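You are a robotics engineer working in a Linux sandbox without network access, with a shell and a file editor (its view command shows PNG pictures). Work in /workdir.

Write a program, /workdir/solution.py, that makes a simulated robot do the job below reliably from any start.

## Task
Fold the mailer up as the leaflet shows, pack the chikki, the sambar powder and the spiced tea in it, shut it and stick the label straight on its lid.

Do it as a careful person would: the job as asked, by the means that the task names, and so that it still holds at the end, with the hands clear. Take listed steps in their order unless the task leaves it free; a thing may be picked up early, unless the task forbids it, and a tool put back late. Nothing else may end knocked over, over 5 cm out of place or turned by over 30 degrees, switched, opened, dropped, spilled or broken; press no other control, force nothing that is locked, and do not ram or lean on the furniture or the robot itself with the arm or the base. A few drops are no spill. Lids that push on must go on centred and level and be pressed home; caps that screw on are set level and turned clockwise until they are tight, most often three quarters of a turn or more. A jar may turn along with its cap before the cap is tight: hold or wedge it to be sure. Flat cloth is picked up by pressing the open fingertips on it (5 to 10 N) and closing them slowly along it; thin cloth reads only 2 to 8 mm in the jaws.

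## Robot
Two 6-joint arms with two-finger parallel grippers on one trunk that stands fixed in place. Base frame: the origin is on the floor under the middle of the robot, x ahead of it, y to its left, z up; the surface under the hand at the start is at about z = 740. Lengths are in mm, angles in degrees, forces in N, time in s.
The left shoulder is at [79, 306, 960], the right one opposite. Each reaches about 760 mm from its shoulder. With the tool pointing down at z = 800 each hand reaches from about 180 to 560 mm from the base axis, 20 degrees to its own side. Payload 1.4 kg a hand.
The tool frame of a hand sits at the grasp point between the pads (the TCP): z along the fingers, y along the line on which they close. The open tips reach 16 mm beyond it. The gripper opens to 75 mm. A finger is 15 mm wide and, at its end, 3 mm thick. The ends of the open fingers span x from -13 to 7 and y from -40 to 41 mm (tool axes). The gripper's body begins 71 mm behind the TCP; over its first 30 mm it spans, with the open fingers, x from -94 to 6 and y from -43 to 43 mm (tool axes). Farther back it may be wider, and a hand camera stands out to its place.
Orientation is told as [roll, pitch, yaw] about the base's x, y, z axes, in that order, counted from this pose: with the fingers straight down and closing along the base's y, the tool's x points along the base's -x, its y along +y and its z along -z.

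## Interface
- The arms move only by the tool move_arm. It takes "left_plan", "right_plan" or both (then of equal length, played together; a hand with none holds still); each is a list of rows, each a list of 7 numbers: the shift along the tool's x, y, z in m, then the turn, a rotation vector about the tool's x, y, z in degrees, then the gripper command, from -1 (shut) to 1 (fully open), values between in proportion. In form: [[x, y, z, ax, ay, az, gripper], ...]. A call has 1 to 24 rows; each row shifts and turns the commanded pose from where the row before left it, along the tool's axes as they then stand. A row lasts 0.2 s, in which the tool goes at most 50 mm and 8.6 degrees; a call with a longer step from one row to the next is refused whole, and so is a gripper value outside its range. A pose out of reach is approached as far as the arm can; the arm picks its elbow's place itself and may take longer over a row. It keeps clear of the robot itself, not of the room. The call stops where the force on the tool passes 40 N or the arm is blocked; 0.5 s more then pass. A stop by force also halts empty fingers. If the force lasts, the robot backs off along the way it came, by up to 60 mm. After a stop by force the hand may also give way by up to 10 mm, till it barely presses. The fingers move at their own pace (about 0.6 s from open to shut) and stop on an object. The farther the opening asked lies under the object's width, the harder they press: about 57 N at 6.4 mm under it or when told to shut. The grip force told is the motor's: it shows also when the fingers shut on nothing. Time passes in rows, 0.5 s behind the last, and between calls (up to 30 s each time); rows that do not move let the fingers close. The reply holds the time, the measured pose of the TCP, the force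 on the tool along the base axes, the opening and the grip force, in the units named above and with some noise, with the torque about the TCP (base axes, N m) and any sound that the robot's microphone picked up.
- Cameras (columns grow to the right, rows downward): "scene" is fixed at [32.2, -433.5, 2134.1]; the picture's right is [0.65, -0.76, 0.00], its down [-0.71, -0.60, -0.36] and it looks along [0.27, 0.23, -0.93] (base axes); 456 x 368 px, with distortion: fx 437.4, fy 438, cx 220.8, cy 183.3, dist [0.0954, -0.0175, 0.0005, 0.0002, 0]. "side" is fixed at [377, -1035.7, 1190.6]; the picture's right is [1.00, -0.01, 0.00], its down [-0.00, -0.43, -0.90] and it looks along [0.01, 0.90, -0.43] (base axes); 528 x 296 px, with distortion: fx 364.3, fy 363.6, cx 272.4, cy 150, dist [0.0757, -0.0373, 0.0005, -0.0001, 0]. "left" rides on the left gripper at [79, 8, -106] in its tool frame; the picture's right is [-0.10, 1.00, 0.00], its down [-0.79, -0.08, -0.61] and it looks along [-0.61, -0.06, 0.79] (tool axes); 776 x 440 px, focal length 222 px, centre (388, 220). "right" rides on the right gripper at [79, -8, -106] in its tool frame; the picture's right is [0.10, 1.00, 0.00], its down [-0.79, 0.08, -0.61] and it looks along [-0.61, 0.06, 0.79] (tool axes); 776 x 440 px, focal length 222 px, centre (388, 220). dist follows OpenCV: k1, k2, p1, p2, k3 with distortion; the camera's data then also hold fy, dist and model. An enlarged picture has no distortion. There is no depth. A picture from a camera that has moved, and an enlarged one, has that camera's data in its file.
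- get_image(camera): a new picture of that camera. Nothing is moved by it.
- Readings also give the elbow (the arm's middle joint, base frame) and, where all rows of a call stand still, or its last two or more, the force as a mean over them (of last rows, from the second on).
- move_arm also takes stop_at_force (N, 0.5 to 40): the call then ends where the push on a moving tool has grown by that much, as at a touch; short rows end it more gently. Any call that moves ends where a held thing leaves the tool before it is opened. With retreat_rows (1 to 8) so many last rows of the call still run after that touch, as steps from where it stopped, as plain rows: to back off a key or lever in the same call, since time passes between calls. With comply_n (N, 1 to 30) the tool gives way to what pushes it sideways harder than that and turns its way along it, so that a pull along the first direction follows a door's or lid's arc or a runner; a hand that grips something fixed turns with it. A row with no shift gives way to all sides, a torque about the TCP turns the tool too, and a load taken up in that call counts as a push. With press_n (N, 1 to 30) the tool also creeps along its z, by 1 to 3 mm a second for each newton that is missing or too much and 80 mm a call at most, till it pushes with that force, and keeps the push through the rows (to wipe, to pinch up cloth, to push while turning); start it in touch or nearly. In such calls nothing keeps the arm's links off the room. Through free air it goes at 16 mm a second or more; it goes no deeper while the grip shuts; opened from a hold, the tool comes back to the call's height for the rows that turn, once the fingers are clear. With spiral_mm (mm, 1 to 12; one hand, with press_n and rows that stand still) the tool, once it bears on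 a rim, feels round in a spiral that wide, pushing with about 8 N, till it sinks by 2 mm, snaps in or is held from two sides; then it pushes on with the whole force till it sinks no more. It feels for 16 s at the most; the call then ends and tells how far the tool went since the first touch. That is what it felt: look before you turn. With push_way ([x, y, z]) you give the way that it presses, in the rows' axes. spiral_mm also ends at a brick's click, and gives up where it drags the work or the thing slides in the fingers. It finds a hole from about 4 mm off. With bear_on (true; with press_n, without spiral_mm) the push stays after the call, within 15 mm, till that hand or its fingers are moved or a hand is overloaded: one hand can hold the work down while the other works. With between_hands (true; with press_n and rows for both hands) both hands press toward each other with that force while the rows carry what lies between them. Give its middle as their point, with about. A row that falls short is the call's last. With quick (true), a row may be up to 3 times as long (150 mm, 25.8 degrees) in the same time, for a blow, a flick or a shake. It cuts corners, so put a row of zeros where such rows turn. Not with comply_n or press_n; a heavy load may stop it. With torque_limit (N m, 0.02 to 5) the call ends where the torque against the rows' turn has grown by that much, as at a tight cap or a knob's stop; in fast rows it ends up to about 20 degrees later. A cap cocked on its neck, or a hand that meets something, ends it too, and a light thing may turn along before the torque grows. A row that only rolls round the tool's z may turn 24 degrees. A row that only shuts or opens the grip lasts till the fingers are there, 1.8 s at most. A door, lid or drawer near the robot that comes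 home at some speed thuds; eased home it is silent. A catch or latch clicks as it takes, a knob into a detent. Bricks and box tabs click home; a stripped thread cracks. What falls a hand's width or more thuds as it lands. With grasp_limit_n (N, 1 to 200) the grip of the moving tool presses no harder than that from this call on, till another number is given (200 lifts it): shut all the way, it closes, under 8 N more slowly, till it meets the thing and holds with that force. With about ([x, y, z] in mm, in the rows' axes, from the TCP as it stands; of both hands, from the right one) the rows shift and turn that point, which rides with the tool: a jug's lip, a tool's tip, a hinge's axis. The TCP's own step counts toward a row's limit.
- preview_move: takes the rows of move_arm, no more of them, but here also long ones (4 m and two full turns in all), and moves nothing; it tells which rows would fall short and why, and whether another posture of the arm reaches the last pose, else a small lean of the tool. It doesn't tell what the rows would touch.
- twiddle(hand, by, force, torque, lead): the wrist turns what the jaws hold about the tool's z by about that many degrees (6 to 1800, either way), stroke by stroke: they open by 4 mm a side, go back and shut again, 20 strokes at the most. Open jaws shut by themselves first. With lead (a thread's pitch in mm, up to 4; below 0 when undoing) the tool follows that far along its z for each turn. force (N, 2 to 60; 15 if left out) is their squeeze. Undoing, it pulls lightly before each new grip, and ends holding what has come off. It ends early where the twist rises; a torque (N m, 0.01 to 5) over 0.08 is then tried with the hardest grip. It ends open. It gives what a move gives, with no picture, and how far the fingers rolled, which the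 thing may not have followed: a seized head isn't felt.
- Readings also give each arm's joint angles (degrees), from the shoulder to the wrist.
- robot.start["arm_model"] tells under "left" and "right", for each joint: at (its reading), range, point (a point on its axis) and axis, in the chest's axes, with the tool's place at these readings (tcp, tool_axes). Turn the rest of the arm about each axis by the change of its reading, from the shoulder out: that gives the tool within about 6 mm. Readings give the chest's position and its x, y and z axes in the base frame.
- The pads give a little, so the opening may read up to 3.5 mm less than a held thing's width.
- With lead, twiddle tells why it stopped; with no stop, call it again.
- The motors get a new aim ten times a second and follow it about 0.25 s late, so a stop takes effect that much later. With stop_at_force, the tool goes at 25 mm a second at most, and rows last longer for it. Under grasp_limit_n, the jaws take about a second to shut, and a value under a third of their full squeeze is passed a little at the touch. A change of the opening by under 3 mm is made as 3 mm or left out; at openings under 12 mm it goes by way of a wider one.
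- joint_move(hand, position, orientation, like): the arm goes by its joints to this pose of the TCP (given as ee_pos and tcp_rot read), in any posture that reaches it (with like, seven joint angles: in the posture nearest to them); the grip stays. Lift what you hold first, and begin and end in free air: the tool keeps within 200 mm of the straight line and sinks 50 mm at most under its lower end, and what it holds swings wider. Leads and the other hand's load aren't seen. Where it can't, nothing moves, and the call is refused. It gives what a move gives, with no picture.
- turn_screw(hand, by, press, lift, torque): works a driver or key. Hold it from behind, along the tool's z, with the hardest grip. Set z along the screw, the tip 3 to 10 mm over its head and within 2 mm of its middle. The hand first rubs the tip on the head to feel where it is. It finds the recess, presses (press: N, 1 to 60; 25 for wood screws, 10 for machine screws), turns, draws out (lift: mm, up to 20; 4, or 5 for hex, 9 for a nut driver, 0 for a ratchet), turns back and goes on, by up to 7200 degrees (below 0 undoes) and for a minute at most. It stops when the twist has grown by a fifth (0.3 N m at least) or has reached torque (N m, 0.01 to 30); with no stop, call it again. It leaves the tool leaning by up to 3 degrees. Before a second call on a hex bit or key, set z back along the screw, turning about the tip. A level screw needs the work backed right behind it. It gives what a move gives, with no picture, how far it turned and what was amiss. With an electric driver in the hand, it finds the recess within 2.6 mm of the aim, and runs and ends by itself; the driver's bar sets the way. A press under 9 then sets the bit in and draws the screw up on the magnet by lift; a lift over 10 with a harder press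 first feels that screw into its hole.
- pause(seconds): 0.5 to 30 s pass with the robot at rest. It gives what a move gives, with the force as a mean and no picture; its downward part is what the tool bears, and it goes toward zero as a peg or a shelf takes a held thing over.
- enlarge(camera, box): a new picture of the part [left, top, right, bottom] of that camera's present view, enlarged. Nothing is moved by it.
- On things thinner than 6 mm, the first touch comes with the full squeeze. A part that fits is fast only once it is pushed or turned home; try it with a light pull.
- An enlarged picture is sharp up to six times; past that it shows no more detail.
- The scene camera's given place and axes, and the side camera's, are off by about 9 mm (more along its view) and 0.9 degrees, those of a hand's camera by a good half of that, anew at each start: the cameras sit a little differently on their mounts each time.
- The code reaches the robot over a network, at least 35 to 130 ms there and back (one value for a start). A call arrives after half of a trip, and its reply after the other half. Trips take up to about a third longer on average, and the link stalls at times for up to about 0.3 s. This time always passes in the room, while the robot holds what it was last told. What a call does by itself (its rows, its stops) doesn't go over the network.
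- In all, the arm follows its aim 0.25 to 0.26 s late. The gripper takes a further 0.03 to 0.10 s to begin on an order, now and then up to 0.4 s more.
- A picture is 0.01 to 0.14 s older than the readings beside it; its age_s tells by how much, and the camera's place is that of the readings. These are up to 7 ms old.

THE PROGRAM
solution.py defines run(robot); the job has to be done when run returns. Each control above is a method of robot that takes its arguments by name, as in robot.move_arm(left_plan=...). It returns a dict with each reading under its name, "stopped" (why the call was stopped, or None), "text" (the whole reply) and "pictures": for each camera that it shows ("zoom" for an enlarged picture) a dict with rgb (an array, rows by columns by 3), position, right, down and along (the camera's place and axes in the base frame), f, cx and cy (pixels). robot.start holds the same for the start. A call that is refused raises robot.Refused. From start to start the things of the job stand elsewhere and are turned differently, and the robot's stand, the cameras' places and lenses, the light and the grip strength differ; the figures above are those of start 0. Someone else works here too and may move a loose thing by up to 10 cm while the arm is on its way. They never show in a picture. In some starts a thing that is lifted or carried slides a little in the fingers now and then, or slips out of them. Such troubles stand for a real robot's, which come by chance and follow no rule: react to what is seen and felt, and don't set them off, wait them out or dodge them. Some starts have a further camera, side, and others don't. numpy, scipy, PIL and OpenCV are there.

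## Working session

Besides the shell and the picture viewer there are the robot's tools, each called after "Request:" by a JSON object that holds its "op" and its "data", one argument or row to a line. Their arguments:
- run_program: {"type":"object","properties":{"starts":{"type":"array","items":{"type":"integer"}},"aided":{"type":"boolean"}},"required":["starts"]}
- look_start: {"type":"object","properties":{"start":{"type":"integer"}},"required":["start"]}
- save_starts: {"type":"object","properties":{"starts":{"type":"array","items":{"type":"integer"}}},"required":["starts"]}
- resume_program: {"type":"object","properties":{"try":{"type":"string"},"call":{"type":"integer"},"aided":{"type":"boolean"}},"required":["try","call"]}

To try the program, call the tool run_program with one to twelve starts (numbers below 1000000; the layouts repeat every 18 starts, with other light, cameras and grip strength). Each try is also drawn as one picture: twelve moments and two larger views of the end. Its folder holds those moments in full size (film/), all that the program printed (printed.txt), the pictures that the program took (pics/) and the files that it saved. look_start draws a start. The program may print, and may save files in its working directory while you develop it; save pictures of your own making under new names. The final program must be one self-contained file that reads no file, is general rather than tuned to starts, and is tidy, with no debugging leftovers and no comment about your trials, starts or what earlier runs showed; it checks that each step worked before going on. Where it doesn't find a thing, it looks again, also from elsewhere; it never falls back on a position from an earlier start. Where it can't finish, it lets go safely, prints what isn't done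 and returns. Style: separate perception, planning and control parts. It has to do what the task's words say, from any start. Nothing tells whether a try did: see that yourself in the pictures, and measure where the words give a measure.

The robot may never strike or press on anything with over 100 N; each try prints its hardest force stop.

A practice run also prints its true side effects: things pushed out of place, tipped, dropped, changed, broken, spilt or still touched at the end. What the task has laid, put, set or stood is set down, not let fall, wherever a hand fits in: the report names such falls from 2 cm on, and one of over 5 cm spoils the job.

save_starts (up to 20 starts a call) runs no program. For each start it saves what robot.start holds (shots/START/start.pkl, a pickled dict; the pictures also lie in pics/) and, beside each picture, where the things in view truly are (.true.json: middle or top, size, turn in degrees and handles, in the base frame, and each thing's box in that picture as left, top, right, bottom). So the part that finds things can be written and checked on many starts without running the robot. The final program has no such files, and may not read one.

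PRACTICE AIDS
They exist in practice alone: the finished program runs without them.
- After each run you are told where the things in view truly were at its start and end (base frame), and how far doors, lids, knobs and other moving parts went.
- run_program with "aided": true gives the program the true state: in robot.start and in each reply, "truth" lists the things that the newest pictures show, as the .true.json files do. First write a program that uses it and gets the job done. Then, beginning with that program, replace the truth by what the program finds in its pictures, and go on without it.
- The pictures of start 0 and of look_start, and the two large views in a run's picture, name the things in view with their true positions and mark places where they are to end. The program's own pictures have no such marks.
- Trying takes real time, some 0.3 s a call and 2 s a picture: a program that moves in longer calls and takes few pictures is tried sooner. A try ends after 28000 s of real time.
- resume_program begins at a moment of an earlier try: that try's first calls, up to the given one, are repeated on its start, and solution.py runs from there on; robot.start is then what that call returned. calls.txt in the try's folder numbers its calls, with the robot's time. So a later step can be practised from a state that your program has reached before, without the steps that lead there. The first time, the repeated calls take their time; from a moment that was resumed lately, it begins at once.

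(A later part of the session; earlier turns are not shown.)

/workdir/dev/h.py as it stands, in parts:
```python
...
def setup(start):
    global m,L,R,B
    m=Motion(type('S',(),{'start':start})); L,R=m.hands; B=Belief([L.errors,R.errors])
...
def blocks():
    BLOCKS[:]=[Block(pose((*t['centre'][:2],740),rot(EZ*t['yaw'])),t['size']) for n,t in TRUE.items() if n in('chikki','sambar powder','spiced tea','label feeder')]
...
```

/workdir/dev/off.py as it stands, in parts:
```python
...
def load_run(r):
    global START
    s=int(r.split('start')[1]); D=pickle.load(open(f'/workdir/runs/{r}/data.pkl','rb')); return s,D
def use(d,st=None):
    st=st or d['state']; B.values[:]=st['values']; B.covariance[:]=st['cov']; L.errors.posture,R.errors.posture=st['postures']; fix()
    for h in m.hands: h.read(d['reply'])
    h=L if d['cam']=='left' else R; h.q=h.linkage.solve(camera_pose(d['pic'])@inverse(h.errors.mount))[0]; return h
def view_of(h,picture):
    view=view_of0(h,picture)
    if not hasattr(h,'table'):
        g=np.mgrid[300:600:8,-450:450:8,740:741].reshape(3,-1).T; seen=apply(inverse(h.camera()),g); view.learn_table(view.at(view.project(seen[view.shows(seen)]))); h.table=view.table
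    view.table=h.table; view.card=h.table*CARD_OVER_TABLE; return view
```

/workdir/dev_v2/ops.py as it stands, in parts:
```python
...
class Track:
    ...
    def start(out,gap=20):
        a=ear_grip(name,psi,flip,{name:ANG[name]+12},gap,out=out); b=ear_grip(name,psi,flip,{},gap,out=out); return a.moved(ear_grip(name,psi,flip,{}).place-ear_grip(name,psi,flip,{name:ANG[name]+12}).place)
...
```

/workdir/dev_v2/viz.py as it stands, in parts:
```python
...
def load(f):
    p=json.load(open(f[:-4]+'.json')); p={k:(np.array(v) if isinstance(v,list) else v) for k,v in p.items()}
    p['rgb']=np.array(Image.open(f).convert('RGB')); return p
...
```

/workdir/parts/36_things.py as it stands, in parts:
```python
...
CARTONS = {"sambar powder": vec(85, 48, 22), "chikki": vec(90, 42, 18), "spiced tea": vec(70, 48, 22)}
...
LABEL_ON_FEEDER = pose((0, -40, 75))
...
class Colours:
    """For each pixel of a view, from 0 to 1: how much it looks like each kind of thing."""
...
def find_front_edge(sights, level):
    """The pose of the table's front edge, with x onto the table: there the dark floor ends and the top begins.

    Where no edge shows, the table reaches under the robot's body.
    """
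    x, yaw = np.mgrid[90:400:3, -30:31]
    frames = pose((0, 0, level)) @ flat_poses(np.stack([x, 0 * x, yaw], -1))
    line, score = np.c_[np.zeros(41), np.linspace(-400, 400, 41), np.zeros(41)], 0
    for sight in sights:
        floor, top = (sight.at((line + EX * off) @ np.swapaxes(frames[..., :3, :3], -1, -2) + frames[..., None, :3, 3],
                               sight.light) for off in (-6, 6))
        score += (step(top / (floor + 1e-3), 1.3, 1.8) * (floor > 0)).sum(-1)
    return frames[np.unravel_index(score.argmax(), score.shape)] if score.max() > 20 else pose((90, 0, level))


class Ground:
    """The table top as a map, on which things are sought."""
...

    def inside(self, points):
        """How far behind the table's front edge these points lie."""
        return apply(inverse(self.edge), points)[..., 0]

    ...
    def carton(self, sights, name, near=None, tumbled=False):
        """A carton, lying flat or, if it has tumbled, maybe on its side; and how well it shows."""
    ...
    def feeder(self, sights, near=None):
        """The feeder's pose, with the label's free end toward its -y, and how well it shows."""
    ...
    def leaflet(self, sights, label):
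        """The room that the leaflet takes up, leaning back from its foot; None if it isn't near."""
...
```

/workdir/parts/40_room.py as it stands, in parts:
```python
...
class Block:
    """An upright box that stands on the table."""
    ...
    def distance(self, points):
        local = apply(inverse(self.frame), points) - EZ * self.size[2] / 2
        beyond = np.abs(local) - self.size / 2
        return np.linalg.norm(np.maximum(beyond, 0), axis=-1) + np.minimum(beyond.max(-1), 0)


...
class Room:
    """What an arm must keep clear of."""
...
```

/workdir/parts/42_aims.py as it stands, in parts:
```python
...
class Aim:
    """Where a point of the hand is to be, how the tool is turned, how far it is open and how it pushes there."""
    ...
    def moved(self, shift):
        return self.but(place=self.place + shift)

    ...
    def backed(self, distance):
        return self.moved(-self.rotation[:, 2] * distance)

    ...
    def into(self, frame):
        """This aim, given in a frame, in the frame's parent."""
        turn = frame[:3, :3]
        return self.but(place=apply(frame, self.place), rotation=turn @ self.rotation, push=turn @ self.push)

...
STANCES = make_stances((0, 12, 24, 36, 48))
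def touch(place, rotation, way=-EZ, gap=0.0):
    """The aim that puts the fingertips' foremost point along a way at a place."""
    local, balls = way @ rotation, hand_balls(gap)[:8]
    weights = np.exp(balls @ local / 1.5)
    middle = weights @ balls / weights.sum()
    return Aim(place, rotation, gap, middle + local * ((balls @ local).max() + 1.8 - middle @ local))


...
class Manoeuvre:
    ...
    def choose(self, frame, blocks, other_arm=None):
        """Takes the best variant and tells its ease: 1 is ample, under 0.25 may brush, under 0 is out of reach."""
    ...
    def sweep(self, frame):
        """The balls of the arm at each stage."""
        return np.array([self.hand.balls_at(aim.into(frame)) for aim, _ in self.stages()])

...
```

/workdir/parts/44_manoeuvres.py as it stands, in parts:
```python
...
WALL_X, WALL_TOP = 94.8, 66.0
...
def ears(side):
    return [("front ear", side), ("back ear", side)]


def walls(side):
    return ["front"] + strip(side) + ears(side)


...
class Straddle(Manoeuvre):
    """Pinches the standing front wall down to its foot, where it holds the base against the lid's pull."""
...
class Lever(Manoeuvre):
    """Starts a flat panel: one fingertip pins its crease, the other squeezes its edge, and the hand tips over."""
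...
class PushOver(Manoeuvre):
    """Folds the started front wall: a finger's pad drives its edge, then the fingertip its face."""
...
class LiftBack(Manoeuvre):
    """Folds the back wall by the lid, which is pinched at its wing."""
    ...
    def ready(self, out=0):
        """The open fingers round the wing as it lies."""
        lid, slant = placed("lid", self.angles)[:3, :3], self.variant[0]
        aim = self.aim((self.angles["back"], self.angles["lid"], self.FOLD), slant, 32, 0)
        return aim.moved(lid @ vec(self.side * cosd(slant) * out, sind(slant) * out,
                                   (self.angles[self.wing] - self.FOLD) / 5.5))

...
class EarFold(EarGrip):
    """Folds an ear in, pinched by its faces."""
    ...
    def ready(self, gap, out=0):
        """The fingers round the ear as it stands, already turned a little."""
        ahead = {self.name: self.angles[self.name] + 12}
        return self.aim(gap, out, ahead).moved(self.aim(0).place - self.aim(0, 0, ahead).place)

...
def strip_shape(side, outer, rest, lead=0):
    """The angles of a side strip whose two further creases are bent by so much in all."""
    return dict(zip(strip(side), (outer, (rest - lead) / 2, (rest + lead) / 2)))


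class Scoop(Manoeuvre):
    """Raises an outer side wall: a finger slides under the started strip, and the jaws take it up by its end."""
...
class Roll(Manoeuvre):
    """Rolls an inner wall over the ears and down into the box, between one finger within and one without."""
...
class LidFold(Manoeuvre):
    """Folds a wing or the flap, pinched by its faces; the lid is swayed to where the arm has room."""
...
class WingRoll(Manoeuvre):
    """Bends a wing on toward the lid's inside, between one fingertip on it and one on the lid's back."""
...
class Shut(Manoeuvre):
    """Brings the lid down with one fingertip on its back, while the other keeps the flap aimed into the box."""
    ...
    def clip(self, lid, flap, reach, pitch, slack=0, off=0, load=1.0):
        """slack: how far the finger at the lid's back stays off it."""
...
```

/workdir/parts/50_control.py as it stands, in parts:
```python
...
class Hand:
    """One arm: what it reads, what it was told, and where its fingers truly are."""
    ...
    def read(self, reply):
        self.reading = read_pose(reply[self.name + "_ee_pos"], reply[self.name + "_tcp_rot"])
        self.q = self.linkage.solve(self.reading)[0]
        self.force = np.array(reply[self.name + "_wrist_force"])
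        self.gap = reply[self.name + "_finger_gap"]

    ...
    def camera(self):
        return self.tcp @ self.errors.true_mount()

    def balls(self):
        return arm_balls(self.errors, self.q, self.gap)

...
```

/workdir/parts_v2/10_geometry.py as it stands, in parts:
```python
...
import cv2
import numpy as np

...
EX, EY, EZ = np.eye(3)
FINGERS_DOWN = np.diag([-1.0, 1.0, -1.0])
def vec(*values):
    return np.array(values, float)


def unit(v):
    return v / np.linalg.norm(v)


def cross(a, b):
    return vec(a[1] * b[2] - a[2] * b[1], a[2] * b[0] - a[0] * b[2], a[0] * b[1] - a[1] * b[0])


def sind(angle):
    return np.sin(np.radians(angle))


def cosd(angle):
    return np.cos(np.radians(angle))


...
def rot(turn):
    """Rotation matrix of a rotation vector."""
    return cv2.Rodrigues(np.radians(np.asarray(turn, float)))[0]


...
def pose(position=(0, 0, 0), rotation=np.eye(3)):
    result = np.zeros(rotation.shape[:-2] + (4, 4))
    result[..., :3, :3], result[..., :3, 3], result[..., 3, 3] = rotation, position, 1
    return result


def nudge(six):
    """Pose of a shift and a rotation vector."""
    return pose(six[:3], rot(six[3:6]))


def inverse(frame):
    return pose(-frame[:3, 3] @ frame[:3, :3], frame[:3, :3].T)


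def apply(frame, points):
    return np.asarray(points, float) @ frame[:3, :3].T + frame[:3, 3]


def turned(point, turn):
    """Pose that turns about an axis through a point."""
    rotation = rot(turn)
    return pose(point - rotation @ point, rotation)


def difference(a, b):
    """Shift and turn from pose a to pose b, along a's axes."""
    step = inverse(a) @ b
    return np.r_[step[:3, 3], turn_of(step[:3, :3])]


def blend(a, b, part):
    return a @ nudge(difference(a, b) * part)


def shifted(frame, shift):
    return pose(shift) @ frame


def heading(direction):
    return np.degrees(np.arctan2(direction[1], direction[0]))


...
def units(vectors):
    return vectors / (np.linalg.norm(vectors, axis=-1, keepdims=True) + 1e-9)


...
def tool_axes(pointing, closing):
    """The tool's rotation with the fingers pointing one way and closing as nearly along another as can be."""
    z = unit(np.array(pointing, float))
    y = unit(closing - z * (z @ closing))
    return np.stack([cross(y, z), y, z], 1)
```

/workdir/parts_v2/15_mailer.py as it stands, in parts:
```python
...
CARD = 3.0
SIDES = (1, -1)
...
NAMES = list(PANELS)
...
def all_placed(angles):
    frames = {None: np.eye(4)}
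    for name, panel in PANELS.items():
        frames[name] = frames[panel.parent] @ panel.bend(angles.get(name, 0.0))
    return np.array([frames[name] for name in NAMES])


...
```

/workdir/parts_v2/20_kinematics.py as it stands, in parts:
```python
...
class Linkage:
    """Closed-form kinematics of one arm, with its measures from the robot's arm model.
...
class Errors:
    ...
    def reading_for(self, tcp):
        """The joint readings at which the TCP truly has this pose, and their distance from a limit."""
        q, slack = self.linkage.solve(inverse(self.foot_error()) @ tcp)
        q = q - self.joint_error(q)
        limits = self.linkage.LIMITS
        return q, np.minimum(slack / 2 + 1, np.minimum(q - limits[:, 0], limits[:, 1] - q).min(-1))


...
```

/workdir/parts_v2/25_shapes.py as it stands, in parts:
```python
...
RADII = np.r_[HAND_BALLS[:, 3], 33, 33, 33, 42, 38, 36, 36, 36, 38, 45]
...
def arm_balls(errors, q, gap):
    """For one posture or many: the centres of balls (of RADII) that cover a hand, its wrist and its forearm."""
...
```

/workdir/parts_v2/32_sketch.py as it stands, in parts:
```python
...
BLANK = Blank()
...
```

View /workdir/viz/m.png

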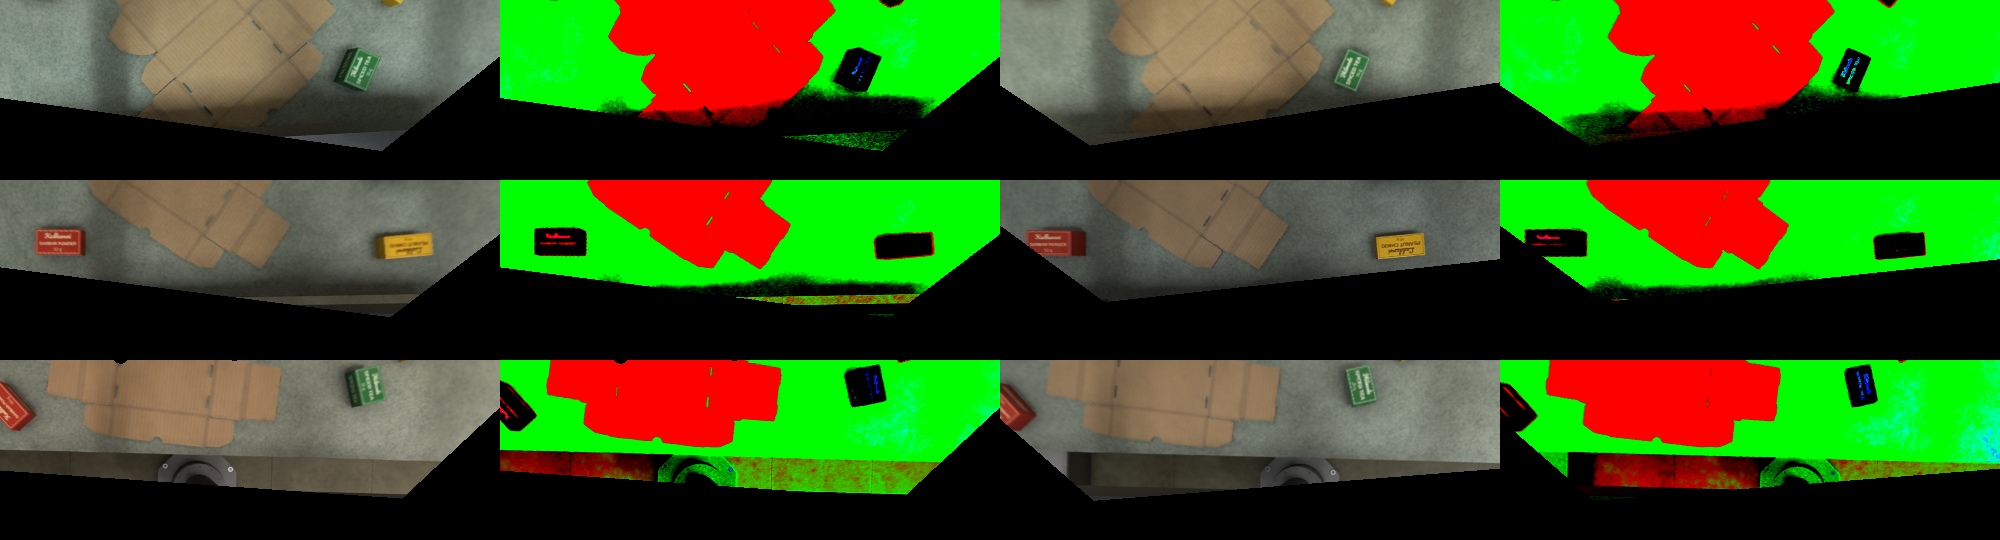

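```bash
cd /workdir && sed -i 's/else pose((90, 0, level))/else pose((150, 0, level))/' parts/36_things.py && sed -i 's/^import numpy as np$/import numpy as np\nfrom scipy.optimize import nnls/' parts/10_geometry.py && cat >> parts/44_manoeuvres.py <<'EOF'


# ============================================================================
# Planning: the manoeuvres with the cartons and the label
# ============================================================================

BERTHS = {"sambar powder": (-54, 10), "chikki": (57, -10), "spiced tea": (3, 0)}  # x in the box, the hand's lean
LABEL_ON_LID = pose((10, 0, WALL_TOP))


def berths(name, size):
    """The poses at which a carton is let go in the box; beside a wall it is tipped, to give the hand room."""
    x, lean = BERTHS[name]
    tipped = turned(vec(x + np.sign(lean) * size[1] / 2, 0, CARD + 1), EY * lean)
    return [tipped @ pose((x, 2, CARD + 1), rot(EZ * yaw)) for yaw in (90, -90)]


class Carry(Manoeuvre):
    """Takes a carton by its long sides from where it lies to one of some poses."""

    touched, working = ["table", "base"] + walls(1) + walls(-1), 75

    def __init__(self, hand, angles, size, source, targets):
        super().__init__(hand, angles)
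        self.size, self.source, self.targets = size, source, targets

    def variants(self):
        return itertools.product(range(-40, 41, 10), (0, -10, 10), (0, 180), (25, 13), self.targets)

    def cost(self):
        pitch, lean, _, slack, _ = self.variant
        return abs(pitch) / 200 + abs(lean) / 25 + (25 - slack) / 40

    def grip(self, gap, up=0):
        """In the carton's frame; the fingers' lowest corner stays clear of the table."""
        pitch, lean, turn = self.variant[:3]
        rotation = rot(EX * lean) @ rot(EY * pitch) @ rot(EZ * turn) @ FINGERS_DOWN
        return Aim((0, 0, max(7 + abs(lean) / 3, self.size[2] - 20) + abs(pitch) / 20 + up), rotation, gap)

    def take(self, source, up=0):
        return self.grip(min(self.size[1] + self.variant[3], 75), up).into(source)

    def put(self, gap, up=0):
        return self.grip(gap).into(self.variant[4]).moved(EZ * up)

    def stages(self):
        return [(self.take(self.source, up), {}) for up in (0, 50)] + [
            (self.put(self.size[1] + 5, up), {}) for up in (0, 80)]


class Stick(Manoeuvre):
    """Takes the label by its free end, and lays it on the lid from its far end on."""

    touched, working = (("thing", 0), "lid", "front", "flap"), 28

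    def __init__(self, hand, angles, source):
        """The feeder is the first of the blocks."""
        super().__init__(hand, angles)
        self.source = source

    def variants(self):
        return itertools.product(range(-60, 76, 15), (15, 25, 35, 45), SIDES)

    def cost(self):
        return abs(self.variant[0]) / 300 + abs(self.variant[1] - 25) / 100

    def grip(self, gap, out=0, up=0):
        """In the label's frame."""
        slant, pitch, flip = self.variant
        spot = vec(np.interp(slant, (-45, 45), (-16, 16)), -33, up)
        return Aim(spot, rot(EX * -pitch) @ tool_axes((-sind(slant), cosd(slant), 0), EZ * flip), gap).backed(out)

    def lay(self, up, gap=0, out=0):
        """With the fingers so high, the label's far end meets the lid where it is to lie."""
        short = 78 - np.sqrt(78 ** 2 - up ** 2) + 0.02 * up
        return self.grip(gap, out, up).moved(EY * short).into(LABEL_ON_LID)

    def stages(self):
        return [(self.grip(26, out).into(self.source), {}) for out in (30, 0)] + [(self.lay(up, 2), {}) for up in (58, 12)]
EOF
cat > parts/46_layout.py <<'EOF'


# ============================================================================
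# Planning: where on the table the work is done, and how things get there
# ============================================================================

FLAT = dict.fromkeys(NAMES, 0.0)
STARTED = {**FLAT, "front": 13, ("inner", 1): 14, ("inner", -1): 14}
FRONT_UP = {**STARTED, "front": 87, "back": 16, "lid": -16}
BACK_UP = {**FRONT_UP, "back": 84, "lid": -29}
EARS_IN = {**BACK_UP, **dict.fromkeys(ears(1) + ears(-1), 86)}
WALLS_UP = {**EARS_IN, **dict.fromkeys(walls(1) + walls(-1) + ["back"], 90)}
WINGS_IN = {**WALLS_UP, "lid": 3, ("wing", 1): 90, ("wing", -1): 90}
CLOSED = {**WINGS_IN, "lid": 90, "flap": 90}


def foresee_walls(left, right):
    """The manoeuvres that fold the walls, each with the mailer as it will then be."""
    found = [LiftBack(left, FRONT_UP), PushOver(right, STARTED), Straddle(right, FRONT_UP),
             Lever(right, FLAT, "front"), Lever(left, FLAT, "back")]
    for hand in (left, right):
        side = -hand.sign
        found += [Scoop(hand, EARS_IN), Lever(hand, FLAT, ("inner", side))]
        found += [Roll(hand, {**EARS_IN, **strip_shape(side, 52, 16, 14)})]
        found += [EarFold(hand, BACK_UP, name) for name in ears(side)]
    return found


def foresee_lid(left, right, angles):
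    """The manoeuvres that close the lid, each with the mailer as it will then be."""
    found = [Shut(right, {**WINGS_IN, "flap": 66}), LidFold(right, WINGS_IN, "flap")]
    for hand in (left, right):
        wing = "wing", -hand.sign
        found += [WingRoll(hand, {**WALLS_UP, "lid": 3, wing: 62}), LidFold(hand, angles, wing)]
    return found


def rim_points(frame, angles):
    """Points along the edges of the mailer's panels."""
    frames = (frame @ all_placed(angles))[BLANK.panel[::4]]
    return np.einsum("nij,nj->ni", frames[:, :3, :3], BLANK.points[::4]) + frames[:, :3, 3]


def elbow_room(frame, angles, blocks):
    """How far the mailer is from the nearest block."""
    points = rim_points(frame, angles) + EZ * 5
    return min(block.distance(points).min() for block in blocks)


def remoteness(a, b):
    """About how far the mailer's parts go between two poses."""
    change = difference(a, b)
    return np.hypot(np.linalg.norm(change[:2]), 2.6 * change[5])


def choose_place(manoeuvres, frame, angles, ground, blocks):
    """The pose at which the manoeuvres have most room; the present one if that is nearly as good."""
    def hardship(candidate, limit=np.inf):
        total = (max(95 - ground.inside(apply(candidate, [(-98, 0, 0), (98, 0, 0)])).min(), 0) / 25) ** 2
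        total += (max(25 - elbow_room(candidate, angles, blocks), 0) / 25) ** 2 + remoteness(frame, candidate) / 3000
        for manoeuvre in manoeuvres:
            if total < limit:
                total += max(1 - manoeuvre.choose(candidate, blocks), 0) ** 2
        return total

    def placed_at(place):
        return pose((*place[:2], frame[2, 3]), rot(EZ * place[2]))

    best, least = None, np.inf
    for place in itertools.product((350, 310, 400), (20, 90), (-90,)):
        total = hardship(placed_at(place), least)
        if total < least:
            best, least = vec(*place), total
    for size in (30, 30, 15, 15):
        for way in np.vstack([np.diag((1, 1, 0.3)), -np.diag((1, 1, 0.3))]):
            total = hardship(placed_at(best + way * size), least)
            if total < least:
                best, least = best + way * size, total
    return frame if hardship(frame, least + 0.1) < least + 0.1 else placed_at(best)


# Corners in the flat blank's outline: where a fingertip sits in each, and the ways it can push there
NOTCHES = [(vec(s * 156, e * 65.5, 0), np.array([(-s, 0, 0), (0, -e, 0)])) for s in SIDES for e in SIDES]
NOTCHES += [(vec(s * 88.5, 236.5, 0), np.array([(-s, 0, 0), (-0.33 * s, -0.94, 0)])) for s in SIDES]
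NOTCHES += [(vec(0, -116, 0), np.array([(0.7, 0.7, 0), (-0.7, 0.7, 0)]))]


class Nudge(Manoeuvre):
    """A fingertip in a notch of the flat blank, which it pushes along through a move."""

    touched, working = ["table"] + NAMES, 14

    def __init__(self, hand, notch, move):
        super().__init__(hand, FLAT)
        (self.spot, self.ways), self.move = notch, move

    def variants(self):
        return STANCES

    def cost(self):
        return 1.5 * (1 + self.variant[2, 2])

    def place(self, part, back=0):
        return apply(blend(np.eye(4), self.move, part), self.spot - unit(self.ways.sum(0)) * back)

    def aim(self, part, back=0, up=0):
        return touch(self.place(part, back) + EZ * up, self.variant)

    def stages(self):
        return [(Aim(place + EZ * 4, self.variant, 0, (0, 0, 14)), {}) for place in self.places]

    def tabulate(self):
        self.places = [self.place(0, 16), self.place(0.5), self.place(1)]
        return super().tabulate()


def can_push(notches, move):
    """Whether fingertips in these notches can overcome the blank's friction all through a move."""
    def wrenches(points, forces):
        return np.c_[forces[:, :2], np.cross(points, forces)[:, 2] / 150]

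    pushes = np.vstack([wrenches(spot, ways @ rot(EZ * slip)) for spot, ways in notches for slip in (-6, 6)])
    change = difference(np.eye(4), move)
    for part in (0, 1):
        sliding = change[:3] @ rot(change[3:] * part) + np.cross(np.radians(change[3:]), BLANK.inside)
        forces, missing = nnls(pushes.T, wrenches(BLANK.inside, units(sliding)).mean(0))
        if missing > 0.02 or forces.sum() > 2.5:
            return False
    return True


def plan_shove(hands, frame, goal, ground, blocks):
    """The two hands' parts in the shove that gets the flat blank nearest to a goal; None if there is none."""
    shifts = [(0, 0, 0)] + [vec(cosd(way), sind(way), 0) * far for far in (25, 55) for way in range(0, 360, 45)]
    ends = [shifted(blend(frame, goal, part), shift) for part in (1, 0.75, 0.55, 0.4, 0.25) for shift in shifts]
    wanted = min(elbow_room(frame, FLAT, blocks) - 1, elbow_room(goal, FLAT, blocks) - 1, 10)
    for end in sorted(ends, key=lambda each: remoteness(each, goal)):
        move, way = inverse(frame) @ end, [blend(frame, end, part) for part in (0, 0.25, 0.5, 0.75, 1)]
        if (abs(heading(move[:, 0])) > 62 or remoteness(end, goal) > 0.9 * remoteness(frame, goal)
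                or min(elbow_room(each, FLAT, blocks) for each in way) < wanted):
            continue
        usable = [index for index, (spot, _) in enumerate(NOTCHES)
                  if min(ground.inside(apply(each, spot)) for each in way) > 25]
        pairs = [pair for pair in itertools.permutations(usable, 2) if can_push([NOTCHES[i] for i in pair], move)]
        nudges = {(hand, i): Nudge(hand, NOTCHES[i], move) for pair in pairs for hand, i in zip(hands, pair)}
        eases = {key: nudge.choose(frame, blocks) - nudge.cost() for key, nudge in nudges.items()}
        for pair in sorted(pairs, key=lambda pair: -min(eases[key] for key in zip(hands, pair)))[:4]:
            first, second = (nudges[key] for key in zip(hands, pair))
            if min(first.choose(frame, blocks), second.choose(frame, blocks, first.sweep(frame))) > 0.45:
                return first, second
    return None


def needed_ground(ground, frames, angles, balls):
    """How far each cell of the table is from what the mailer and the arms need of it near the top."""
    taken = np.zeros(ground.bare.shape, np.uint8)
    low = balls[..., 2] - RADII < ground.level + 38
    spots = [(centre, radius + 10) for centre, radius in zip(balls[low], np.broadcast_to(RADII, low.shape)[low])]
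    for frame in frames:
        points = np.vstack([rim_points(frame, angles), apply(frame, BLANK.inside[::3])])
        spots += [(point, 16) for point in points]
    for centre, radius in spots:
        cv2.circle(taken, ground.cell(centre)[::-1].tolist(), int(radius / ground.CELL + 0.5), 1, -1)
    return cv2.distanceTransform(1 - taken, cv2.DIST_L2, 5) * ground.CELL


def spare_spots(ground, free, hand, blocks):
    """Poses for a carton on bare table that isn't needed, where this hand reaches it well."""
    reach = ground.points - hand.linkage.foot * (1, 1, 0)
    room = np.min([free - 12, ground.bare - 12, *(block.distance(ground.points + EZ * 5) - 30 for block in blocks)], 0)
    comfort = (np.abs(np.linalg.norm(reach[..., :2], axis=-1) - 340) + 0.3 * np.abs(reach[..., 1])
               + 20 * np.maximum(50 - room, 0) + 5 * np.maximum(260 - ground.points[..., 0], 0))
    spots = []
    for _ in range(3):
        cell = np.unravel_index(comfort.argmin(), comfort.shape)
        spots += [pose(ground.points[cell] + EZ, rot(EZ * (heading(reach[cell]) + turn))) for turn in (0, 180)]
        comfort[np.linalg.norm(ground.points - ground.points[cell], axis=-1) < 40] = np.inf
    return spots
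EOF
python3 - <<'EOF'
s=open('/workdir/parts/36_things.py').read()
s=s.replace('''    def inside(self, points):
        """How far behind''','''    def cell(self, points):
        return np.int32(((points[..., :2] - self.GRID[0, 0]) / self.CELL + 0.5).clip(0, vec(*self.bare.shape) - 1))

    def inside(self, points):
        """How far behind''')
open('/workdir/parts/36_things.py','w').write(s)
EOF
cat > dev/t14.py <<'EOF'
exec(open('/workdir/dev/off.py').read())
for f in sorted(glob.glob('/workdir/parts/4[2-9]*.py')): exec(open(f).read())
W={}
for s in (0,1,2,3,4,5,6,7,8,9,11,12):
    _,D=load_run(f'081_start{s}'); setup(pickle.load(open(f'/workdir/shots/{s}/start.pkl','rb'))); S=[]; T=D[3]['truth']
    for d in D[:4]:
        h=use(d,D[3]['state']); S.append(Colours(view_of(h,d['pic']),h.camera()))
    G=Ground(S,M[2,3]); F,q=G.feeder(S); W[s]=dict(G=vars(G),F=F,leaf=vars(G.leaflet(S,(F@LABEL_ON_FEEDER)[:3,3])),C={n:vars(G.carton(S,n)[0]) for n in CARTONS},M=M.copy())
pickle.dump(W,open('/workdir/dev/W.pkl','wb'))
EOF
python3 dev/t14.py
cat > dev/off2.py <<'EOF'
import glob,os,sys,time,json,pickle
os.chdir('/workdir/viz')
for f in sorted(glob.glob('/workdir/parts/*.py')): exec(open(f).read())
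from PIL import Image
np.set_printoptions(precision=1,suppress=True,linewidth=200)
START=pickle.load(open('/workdir/shots/10/start.pkl','rb')); L,R=Hand('left',START),Hand('right',START)
W=pickle.load(open('/workdir/dev/W.pkl','rb'))
def world(s):
    w=W[s]; G=Ground.__new__(Ground); vars(G).update(w['G'])
    return w['M'],G,[Block(w['F']@pose((0,-15,0)),(124,146,77)),Block(**w['leaf'])],{n:Block(**c) for n,c in w['C'].items()},w['F']
def at(x,y,yaw): return pose((x,y,740),rot(EZ*yaw))
def xyz(F): return '(%.0f %.0f %.0f)'%(F[0,3],F[1,3],heading(F[:,0]))
def nm(m): return type(m).__name__[:5]+m.hand.name[0].upper()
EOF
cat > dev/t15.py <<'EOF'
exec(open('/workdir/dev/off2.py').read())
t=time.time(); A=foresee_walls(L,R); Bm=foresee_lid(L,R,WALLS_UP)
for ms in (A,Bm):
    print(' '*14,*['%6s'%nm(m) for m in ms])
    for p in [(360,0,-87),(345,20,-90)]+[(x,0,-90) for x in (280,310,340,370,400,430)]+[(350,y,-90) for y in (-90,-45,45,90,135,180)]+[(350,0,w) for w in (-110,-100,-80,-70)]+[(350,90,w) for w in (-110,-100,-80,-70)]:
        t=time.time(); e=[m.choose(at(*p),[]) for m in ms]; print('%14s'%xyz(at(*p)),*['%6.2f'%x for x in e],'| %.2f %.1fs'%(sum(max(1-x,0)**2 for x in e),time.time()-t))
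EOF
python3 dev/t15.py
```

```text
               LiftBL PushOR StradR LeverR LeverL ScoopL LeverL  RollL EarFoL EarFoL ScoopR LeverR  RollR EarFoR EarFoR
   (360 0 -87)  -0.56   1.30   0.72   0.85   1.30   1.23   1.30   1.30   0.95  -0.03   1.23   1.30   1.30   0.95  -0.03 | 4.67 0.3s
  (345 20 -90)  -0.81   1.30   0.72   1.00   1.30   1.23   1.30   1.30   0.95  -0.01   1.23   1.30   1.30   0.95  -0.03 | 5.45 0.2s
   (280 0 -90)  -0.94  -1.46   0.72  -1.06   1.30   0.91   0.82   0.10   0.74  -0.35   0.91   0.82   0.10   0.74  -0.35 | 19.60 0.2s
   (310 0 -90)  -0.26   0.17   0.72   0.54   1.30   1.23   1.30   0.83   0.95  -0.14   1.23   1.30   0.83   0.95  -0.14 | 5.25 0.2s
   (340 0 -90)  -0.50   1.30   0.72   1.23   1.30   1.23   1.30   1.30   0.95  -0.03   1.23   1.30   1.30   0.95  -0.03 | 4.47 0.2s
   (370 0 -90)  -1.55   1.30   0.72   0.80   1.30   1.23   1.30   1.30   0.95  -0.03   1.23   1.30   1.30   0.95  -0.03 | 8.74 0.2s
   (400 0 -90)  -1.02   1.30   0.72   0.29   1.30   1.23   1.30   1.30   0.95  -0.03   1.23   1.30   1.30   0.95  -0.03 | 6.79 0.2s
   (430 0 -90)  -1.57   1.30   0.72  -0.42   0.72   1.15   1.09   1.30   0.95  -0.03   1.15   1.10   1.30   0.95  -0.03 | 10.88 0.2s
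 (350 -90 -90)  -0.57   1.30   0.72   1.30   1.01   1.14   0.67   1.30   0.30  -0.03   1.23   1.30   1.30   0.95  -0.03 | 5.27 0.2s
 (350 -45 -90)  -0.66   1.30   0.72   1.30   1.30   1.15   1.30   1.30   0.67  -0.10   1.23   1.30   1.30   0.95  -0.03 | 5.21 0.2s
  (350 45 -90)  -1.17   1.30   0.72   0.68   1.30   1.23   1.30   1.30   0.95  -0.03   1.15   1.30   1.30   0.67  -0.10 | 7.29 0.2s
  (350 90 -90)  -1.58   1.30   0.72  -0.02   1.30   1.23   1.30   1.30   0.95  -0.03   1.14   0.67   1.30   0.30  -0.03 | 10.48 0.2s
 (350 135 -90)  -1.20   1.30   0.72  -0.88   1.30   1.23   1.30   1.30   0.95  -0.03   0.48  -0.23   1.30  -0.31  -0.08 | 14.18 0.2s
 (350 180 -90)  -1.00   1.30   0.72  -1.92   1.30   1.23   1.30   1.30   0.95  -0.03  -0.66  -1.02   1.30  -0.79  -0.52 | 26.04 0.2s
  (350 0 -110)  -2.89   1.30   0.72   1.30   1.30   1.23   1.30   1.30   0.95  -0.03   0.04   1.03   0.54  -0.63  -0.06 | 21.17 0.2s
  (350 0 -100)  -1.07   1.30   0.72   1.30   1.30   1.23   1.30   1.30   0.95  -0.03   0.92   1.30   0.98   0.36  -0.03 | 6.88 0.2s
   (350 0 -80)  -0.43   1.30   0.72   0.77   1.30   0.92   1.30   0.98   0.36  -0.03   1.23   1.30   1.30   0.95  -0.03 | 4.72 0.2s
   (350 0 -70)   0.30   1.30   0.72   0.72   1.30   0.04   1.03   0.54  -0.63  -0.06   1.23   1.30   1.30   0.95  -0.03 | 6.64 0.1s
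 (350 90 -110)  -3.10   1.30   0.72   1.26   1.30   1.15   1.30   1.30   0.95  -0.03  -0.41   0.57   0.54  -1.91  -0.31 | 30.49 0.1s
 (350 90 -100)  -1.47   1.30   0.72   0.60   1.30   1.23   1.30   1.30   0.95  -0.03   0.22   0.59   0.98  -0.77  -0.12 | 12.56 0.2s
  (350 90 -80)   0.02   1.30   0.72  -0.61   1.30   1.14   1.30   0.98   0.95  -0.03   1.15   0.81   1.30   0.95  -0.14 | 6.05 0.2s
  (350 90 -70)  -0.21   1.30   0.72  -0.11   1.30   0.37   1.03   0.54   0.59  -0.04   1.15   1.01   1.30   0.95  -0.03 | 5.71 0.1s
                ShutR LidFoR WingRL LidFoL WingRR LidFoR
   (360 0 -87)   1.27   1.26   1.02   0.22   1.02  -0.97 | 4.47 1.6s
  (345 20 -90)   1.26   1.30   1.02  -0.44   1.02   0.29 | 2.58 0.3s
   (280 0 -90)  -0.42   0.90   1.02   0.28   1.02   0.28 | 3.05 0.4s
   (310 0 -90)   1.21   1.20   1.02   0.19   1.02   0.19 | 1.32 0.3s
   (340 0 -90)   1.26   1.17   1.02   0.02   1.02   0.02 | 1.92 0.3s
   (370 0 -90)   1.27   1.30   1.02  -0.48   1.02  -0.48 | 4.37 0.3s
   (400 0 -90)   0.68   1.28   1.02  -1.32   1.02  -1.32 | 10.86 0.3s
   (430 0 -90)  -0.11   1.27   1.02  -1.79   1.02  -1.79 | 16.76 0.3s
 (350 -90 -90)   1.30   0.89   0.88   1.30   0.94  -1.60 | 6.79 0.4s
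 (350 -45 -90)   1.27   1.01   0.88   0.68   1.02  -0.92 | 3.81 0.4s
  (350 45 -90)   1.03   1.30   1.02  -0.92   0.88   0.68 | 3.81 0.3s
  (350 90 -90)   0.06   1.30   0.94  -1.60   0.88   1.30 | 7.69 0.4s
 (350 135 -90)  -1.01   1.30   1.09  -2.35   0.63   1.28 | 15.40 0.4s
 (350 180 -90)  -2.13   0.91   1.11  -2.45   0.63   1.30 | 21.91 0.3s
  (350 0 -110)   1.25   1.30   0.94  -2.55   0.63   0.60 | 12.94 0.4s
  (350 0 -100)   1.25   1.30   0.93  -2.13   0.88   0.66 | 9.91 0.4s
   (350 0 -80)   1.28   1.16   0.88   0.65   0.93  -2.13 | 9.91 0.5s
   (350 0 -70)   1.00   0.94   0.60   0.60   0.94  -2.56 | 12.97 0.4s
 (350 90 -110)   0.66   1.30   1.11  -2.35   0.63   0.60 | 11.63 0.4s
 (350 90 -100)   0.37   1.30   1.11  -2.36   0.63   0.99 | 11.85 0.4s
  (350 90 -80)  -0.27   1.30   1.02  -0.26   1.02  -0.33 | 4.96 0.4s
  (350 90 -70)   0.02   0.91   1.02   0.47   0.92  -2.38 | 12.69 0.4s
```

```bash
cd /workdir && cat >> dev/off2.py <<'EOF'
def short(k): return k if isinstance(k,str) else ''.join(str(w)[0] for w in k[0].split())+('+-'[k[1]<0] if k[0]!='thing' else str(k[1]))
def why(m,F,blocks=(),other=None,variant=None):
    e=m.choose(F,blocks,other); o=[]
    if variant is not None: m.variant=variant
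    for a,ch in m.stages():
        q,mar=m.hand.errors.reading_for(a.into(F).tcp); d=Room(F,{**m.angles,**ch},blocks,other,m.touched).eases(arm_balls(m.hand.errors,q,a.gap),m.working); lim=Linkage.LIMITS
        j=np.minimum(q-lim[:,0],lim[:,1]-q); d['J%d'%(j.argmin()+1) if j.min()<=mar+0.01 else 'reach']=mar/14; n=min(d,key=d.get); o.append('%.2f%s'%(d[n],short(n)))
    v=m.variant if not isinstance(m.variant,tuple) else tuple(x for x in m.variant if not (isinstance(x,np.ndarray) and x.ndim==2))
    return '%s %s %.2f %s | %s'%(nm(m),xyz(F),e,v,' '.join(o))
EOF
cat > dev/t15.py <<'EOF'
exec(open('/workdir/dev/off2.py').read())
A=foresee_walls(L,R); Bm=foresee_lid(L,R,WALLS_UP)
for m in (A[0],A[3],A[9],Bm[3],Bm[0]):
    for p in [(360,0,-87),(330,0,-90),(400,0,-90),(350,60,-90)]: print(why(m,at(*p)))
print(why(A[0],at(360,0,-87),variant=(10,32)))
for s in W: F,G,bl,C,Fd=world(s); print(s,xyz(F),'edge %.0f'%G.edge[0,3],'feeder',xyz(Fd),'leaf',apply(bl[1].frame,(-60,0,0))[:2],*[xyz(c.frame) for c in C.values()])
EOF
python3 dev/t15.py; grep -h "best\|bend" runs/05[0-3]*/log.txt runs/06[3-4]*/log.txt runs/07[0-3]*/log.txt | head -30
```

```text
LiftBL (360 0 -87) -0.56 (10, 32) | -0.56reach 2.23w- 0.29J4 1.56flap 1.09J3
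LiftBL (330 0 -90) -0.15 (10, 32) | -0.15reach 2.23w- 0.10J4 1.56flap 0.80J3
LiftBL (400 0 -90) -1.02 (0, 32) | -0.50reach 1.35i- -1.02J4 1.56flap 1.56flap
LiftBL (350 60 -90) -1.30 (10, 32) | -1.30reach 2.23w- 0.63i- 1.56flap 1.01J3
LeverR (360 0 -87) 0.85 -1 | 2.12front 0.85J4
LeverR (330 0 -90) 1.30 -1 | 1.44robot 1.36J4
LeverR (400 0 -90) 0.29 -1 | 2.12front 0.29J4
LeverR (350 60 -90) 0.50 -1 | 2.12front 0.50J4
EarFoL (360 0 -87) -0.03 (50, -1) | 1.59w- -0.03w- 1.68w- 2.01J3 1.83front 1.32front 0.77front -0.14front
EarFoL (330 0 -90) -0.03 (50, -1) | 1.59w- -0.03w- 1.68w- 1.68J3 1.27robot 1.28robot 0.77front -0.14front
EarFoL (400 0 -90) -0.03 (50, -1) | 1.59w- -0.03w- 1.68w- 2.01fe- 1.83front 1.42front 0.77front -0.14front
EarFoL (350 60 -90) -0.03 (50, -1) | 1.59w- -0.03w- 1.68w- 1.65J3 1.64J3 1.46front 0.77front -0.14front
LidFoL (360 0 -87) 0.22 ((-120, 180), -20, -1, -25, -25) | 0.35J4 1.14J5 2.79w- 2.22fe- 1.31front 0.22J3
LidFoL (330 0 -90) 0.13 ((-120, 180), -30, -1, -25, -25) | 0.13J4 1.15J4 2.50flap 2.35flap 1.54front 0.46robot
LidFoL (400 0 -90) -1.32 ((-120, 180), -20, -1, -25, -25) | -1.32J4 0.21J4 2.79w- 2.30fe- 1.26front 0.78J3
LidFoL (350 60 -90) -1.15 ((-120, 180), -30, -1, -25, -25) | -1.15J4 -0.19J4 2.50flap 2.18front 1.45front 0.46J3
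ShutR (360 0 -87) 1.27 (0, 20, 0) | 1.43J4 1.60front 1.54front 1.49front 1.29front 1.27front 1.34front 1.34front 1.34front 1.37front 1.52front
ShutR (330 0 -90) 1.26 (0, 20, 0) | 1.67front 1.67front 1.57front 1.52front 1.30front 1.26front 1.32front 1.32front 1.32front 1.34front 1.50front
ShutR (400 0 -90) 0.68 (0, 20, 0) | 0.68reach 1.24reach 1.54front 1.49front 1.29front 1.27front 1.34front 1.34front 1.34front 1.37front 1.52front
ShutR (350 60 -90) 0.72 (0, 20, 0) | 0.72reach 1.28reach 1.61front 1.55front 1.31front 1.26front 1.31front 1.31front 1.31front 1.33front 1.50front
LiftBL (360 0 -87) -0.56 (10, 32) | -0.56reach 2.23w- 0.29J4 1.56flap 1.09J3
0 (418 -62 -78) edge 258 feeder (605 -315 -78) leaf [707.9 120.3] (380 276 70) (452 -544 16) (388 -356 50)
1 (423 -69 -68) edge 267 feeder (651 -296 -71) leaf [744.4  10.5] (587 222 -29) (386 -500 74) (498 -369 -47)
2 (263 36 -48) edge 150 feeder (592 -222 -68) leaf [581.5 247.7] (436 423 75) (435 -292 -39) (260 -201 -18)
3 (394 -6 -41) edge 225 feeder (604 -352 -82) leaf [706.6  98.4] (340 325 76) (419 -438 -20) (373 -277 82)
4 (419 102 -90) edge 264 feeder (589 -222 -78) leaf [742.7 176.5] (545 405 -81) (402 -348 48) (344 -222 44)
5 (375 139 -105) edge 228 feeder (606 -131 -64) leaf [666.5 310.8] (362 500 -103) (325 -265 0) (358 -160 -34)
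6 (394 141 -124) edge 150 feeder (461 -292 -80) leaf [652.7 224.3] (273 364 -89) (268 -293 96) (571 -147 70)
7 (403 102 -104) edge 267 feeder (615 -162 -83) leaf [747.6 190.5] (584 305 -51) (606 -344 30) (485 -149 153)
8 (381 -24 -71) edge 216 feeder (590 -391 -86) leaf [708.  87.] (380 281 -57) (400 -486 69) (583 -240 -61)
9 (366 123 -101) edge 222 feeder (633 -89 -126) leaf [707.9 324.5] (603 443 3) (528 -256 91) (406 -239 7)
11 (357 173 -97) edge 210 feeder (560 -192 -97) leaf [720. 297.] (298 469 13) (443 -327 116) (349 -219 14)
12 (462 85 28) edge 222 feeder (574 -216 -97) leaf [709.1 182. ] (552 441 28) (456 -237 74) (370 -137 2)
best fe+ r (10, 1) 1.09 1.30reach 1.22reach 2.21front 1.95w+ 1.38w+ 1.47w+ 1.57lid 1.09front
best be+ r (55, 1) -0.10 1.48w+ -0.10w+ 1.48t+ 1.66i+ 1.23fe+ 0.99fe+ 0.76front -0.01front
best fe- l (10, -1) 0.58 0.66reach 0.58reach 2.20front 1.20w- 1.08w- 0.99w- 1.47lid 1.09front
best be- l (55, -1) -0.26 0.83t+ -0.26w- 0.97t+ 1.82i- 1.33fe- 1.25fe- 0.81front -0.07front
best raise r 10 1.19 1.40table 1.23i+ 1.26i+ 1.26i+ 1.19i+ 1.19i+
best roll r 5 -0.01 1.53i+ 2.13w+ 1.47w+ 1.00w+ 0.71w+ -0.01fe+ 0.51w+ 0.37w+ 0.23w+ 0.17w+
best raise r 10 1.19 1.40table 1.23i+ 1.26i+ 1.26i+ 1.19i+ 1.19i+
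best roll r 20 1.42 1.69i+ 2.88reach 2.97fe+ 2.51w+ 2.21w+ 1.91front 1.49fe+ 1.42fe+ 1.43fe+ 1.45fe+
best sambar powder l (30, 180, -90) 1.18 2.08reach 2.26reach 1.18front 1.26front
best chikki r (30, 180, -90) 0.91 2.44reach 2.44reach 0.91front 1.37front
best spiced tea r (20, 180, -90) 0.20 0.20robot 0.35robot 0.71lid 1.31front
best spiced tea r (20, 180, -90) 0.20 0.20robot 0.28robot 0.61lid 1.31front
bend w+ r ((120, 180), -140, 1, -15, -15) 0.20reach 1.09reach 1.89flap 2.01flap 2.09flap 2.06flap 1.43front 1.27front 0.17robot
bend flap r ((0, 272), -130, 1, -28, -28) 0.51reach 1.30reach 1.32reach 1.34reach 1.57flap 1.50front 1.57flap 0.44reach -0.50reach
best roll wing l (45, 10, -1) 0.29 0.84reach 1.25reach 1.06reach 0.87reach 0.67reach 0.51reach 0.38reach 0.29reach
best roll wing r (40, 0, -1) 0.52 0.52reach 1.05reach 1.56reach 1.35reach 1.14reach 0.93reach 0.76reach 0.62reach 0.53reach
best roll wing r (40, 0, -1) 0.52 0.52reach 1.05reach 1.56reach 1.35reach 1.14reach 0.93reach 0.76reach 0.62reach 0.53reach
bend w+ r ((120, 180), -150, 1, -25, -25) 0.45reach 1.51reach 2.38reach 2.69w+ 2.69w+ 2.42fe+ 1.42fe+ 1.53front 1.08reach
best roll wing r (25, -10, -1) 1.04 1.58reach 1.57reach 1.55reach 1.54reach 1.35reach 1.16reach 1.03lid
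bend flap r ((0, 272), -140, 1, -36, -36) 0.29reach 1.23reach 1.17reach 1.38reach 1.60flap 1.60flap 1.60flap 0.41reach 1.22reach
best tuck r (0, 20, -15) 1.39 1.60front 1.49flap 1.51front 1.39flap 1.32flap 1.27flap
```

```bash
cd /workdir && cat > dev/t15.py <<'EOF'
exec(open('/workdir/dev/off2.py').read())
class LB(LiftBack):
    def variants(s): return itertools.product((10,0,-10,-20,20),(32,24,40))
    def stages(s): return [(s.ready(42),{})]+LiftBack.stages(s)[1:]
m=LB(L,FRONT_UP)
for x in (310,340,370,400):
    print('x',x)
    for yaw in (-100,-90,-80,-70,-60): print('  ',yaw,*['%5.2f(%3d)'%(m.choose(at(x,y,yaw),[]),m.variant[0]) for y in (-90,-45,0,45,90)])
print(why(m,at(400,-45,-80))); print(why(m,at(370,0,-90))); print(why(m,at(340,0,-90)))
m=LidFold(L,WALLS_UP,('wing',-1))
for x in (310,340,370):
    print('x',x)
    for yaw in (-90,-80,-70): print('  ',yaw,*['%5.2f'%(m.choose(at(x,y,yaw),[])) for y in (-90,-45,0,45,90)])
EOF
python3 dev/t15.py
```

```text
x 310
   -100 -1.30(  0) -1.37( 10) -1.38( 10) -1.49( 10) -1.26(  0)
   -90  0.12( 10) -0.17( 10) -0.26( 10)  0.07( 10) -0.84( 10)
   -80  0.45( 20)  0.45( 20)  0.09( 20) -0.12( 20) -0.88( 10)
   -70 -0.14( 10) -0.94( 10) -0.48( 20) -1.22( 20) -0.72( 20)
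   -60 -1.54( 20) -1.54( 20) -1.54( 20) -1.54( 20) -1.54( 20)
x 340
   -100 -0.85(  0) -1.11(  0) -1.24(  0) -1.18(  0) -1.00(  0)
   -90 -0.15( 10) -0.22( 10) -0.41( 10) -0.71( 10) -1.11( 10)
   -80  0.21( 20) -0.02( 20) -0.48( 20) -0.66( 10) -0.15( 10)
   -70  0.26( 20)  0.26( 20)  0.14( 20) -0.16( 20) -0.28( 20)
   -60 -0.17( 20) -0.28( 10) -0.17( 20) -0.65( 20) -1.31( 20)
x 370
   -100 -1.47(  0) -1.44(  0) -1.53(  0) -1.74(  0) -2.05(  0)
   -90 -1.01(  0) -1.31( 10) -1.49( 10) -1.59(  0) -1.41(  0)
   -80  0.39( 10)  0.09( 10) -0.10( 10) -0.06( 10) -0.39( 10)
   -70  0.62( 20)  0.62( 20)  0.57( 20)  0.28( 20) -0.84( 20)
   -60  0.18( 10)  0.18( 20)  0.18( 20) -0.02( 20) -0.28( 20)
x 400
   -100 -1.65(-10) -2.01(-10) -2.35(-10) -2.74(-10) -3.11(  0)
   -90 -0.60(  0) -0.86(  0) -1.02(  0) -1.04(  0) -1.26(  0)
   -80  0.21( 10)  0.03( 10) -0.29( 10) -0.74( 10) -1.28( 10)
   -70  0.50( 10)  0.41( 20) -0.02( 20) -0.38( 10) -0.31( 10)
   -60  0.63( 10)  0.62( 20)  0.62( 20)  0.40( 20)  0.17( 20)
LBL (400 -45 -80) 0.03 (10, 32) | 0.03reach 2.23w- 0.46J4 1.56flap 1.56flap
LBL (370 0 -90) -1.49 (10, 32) | -1.49reach 2.23w- 0.63i- 1.56flap 1.42J3
LBL (340 0 -90) -0.41 (10, 32) | -0.41reach 2.23w- 0.25J4 1.56flap 0.95J3
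x 310
   -90  0.78  0.38  0.19 -0.30 -0.79
   -80  0.59  0.59  0.59  0.43  0.07
   -70  0.59  0.59  0.59  0.59  0.59
x 340
   -90  1.05  0.76  0.02 -0.74 -1.34
   -80  0.77  0.77  0.77  0.18 -0.15
   -70  0.59  0.59  0.59  0.59  0.52
x 370
   -90  1.10  0.74 -0.48 -1.41 -2.28
   -80  1.09  1.03  0.89  0.35 -0.47
   -70  0.72  0.83  0.87  0.87  0.33
```

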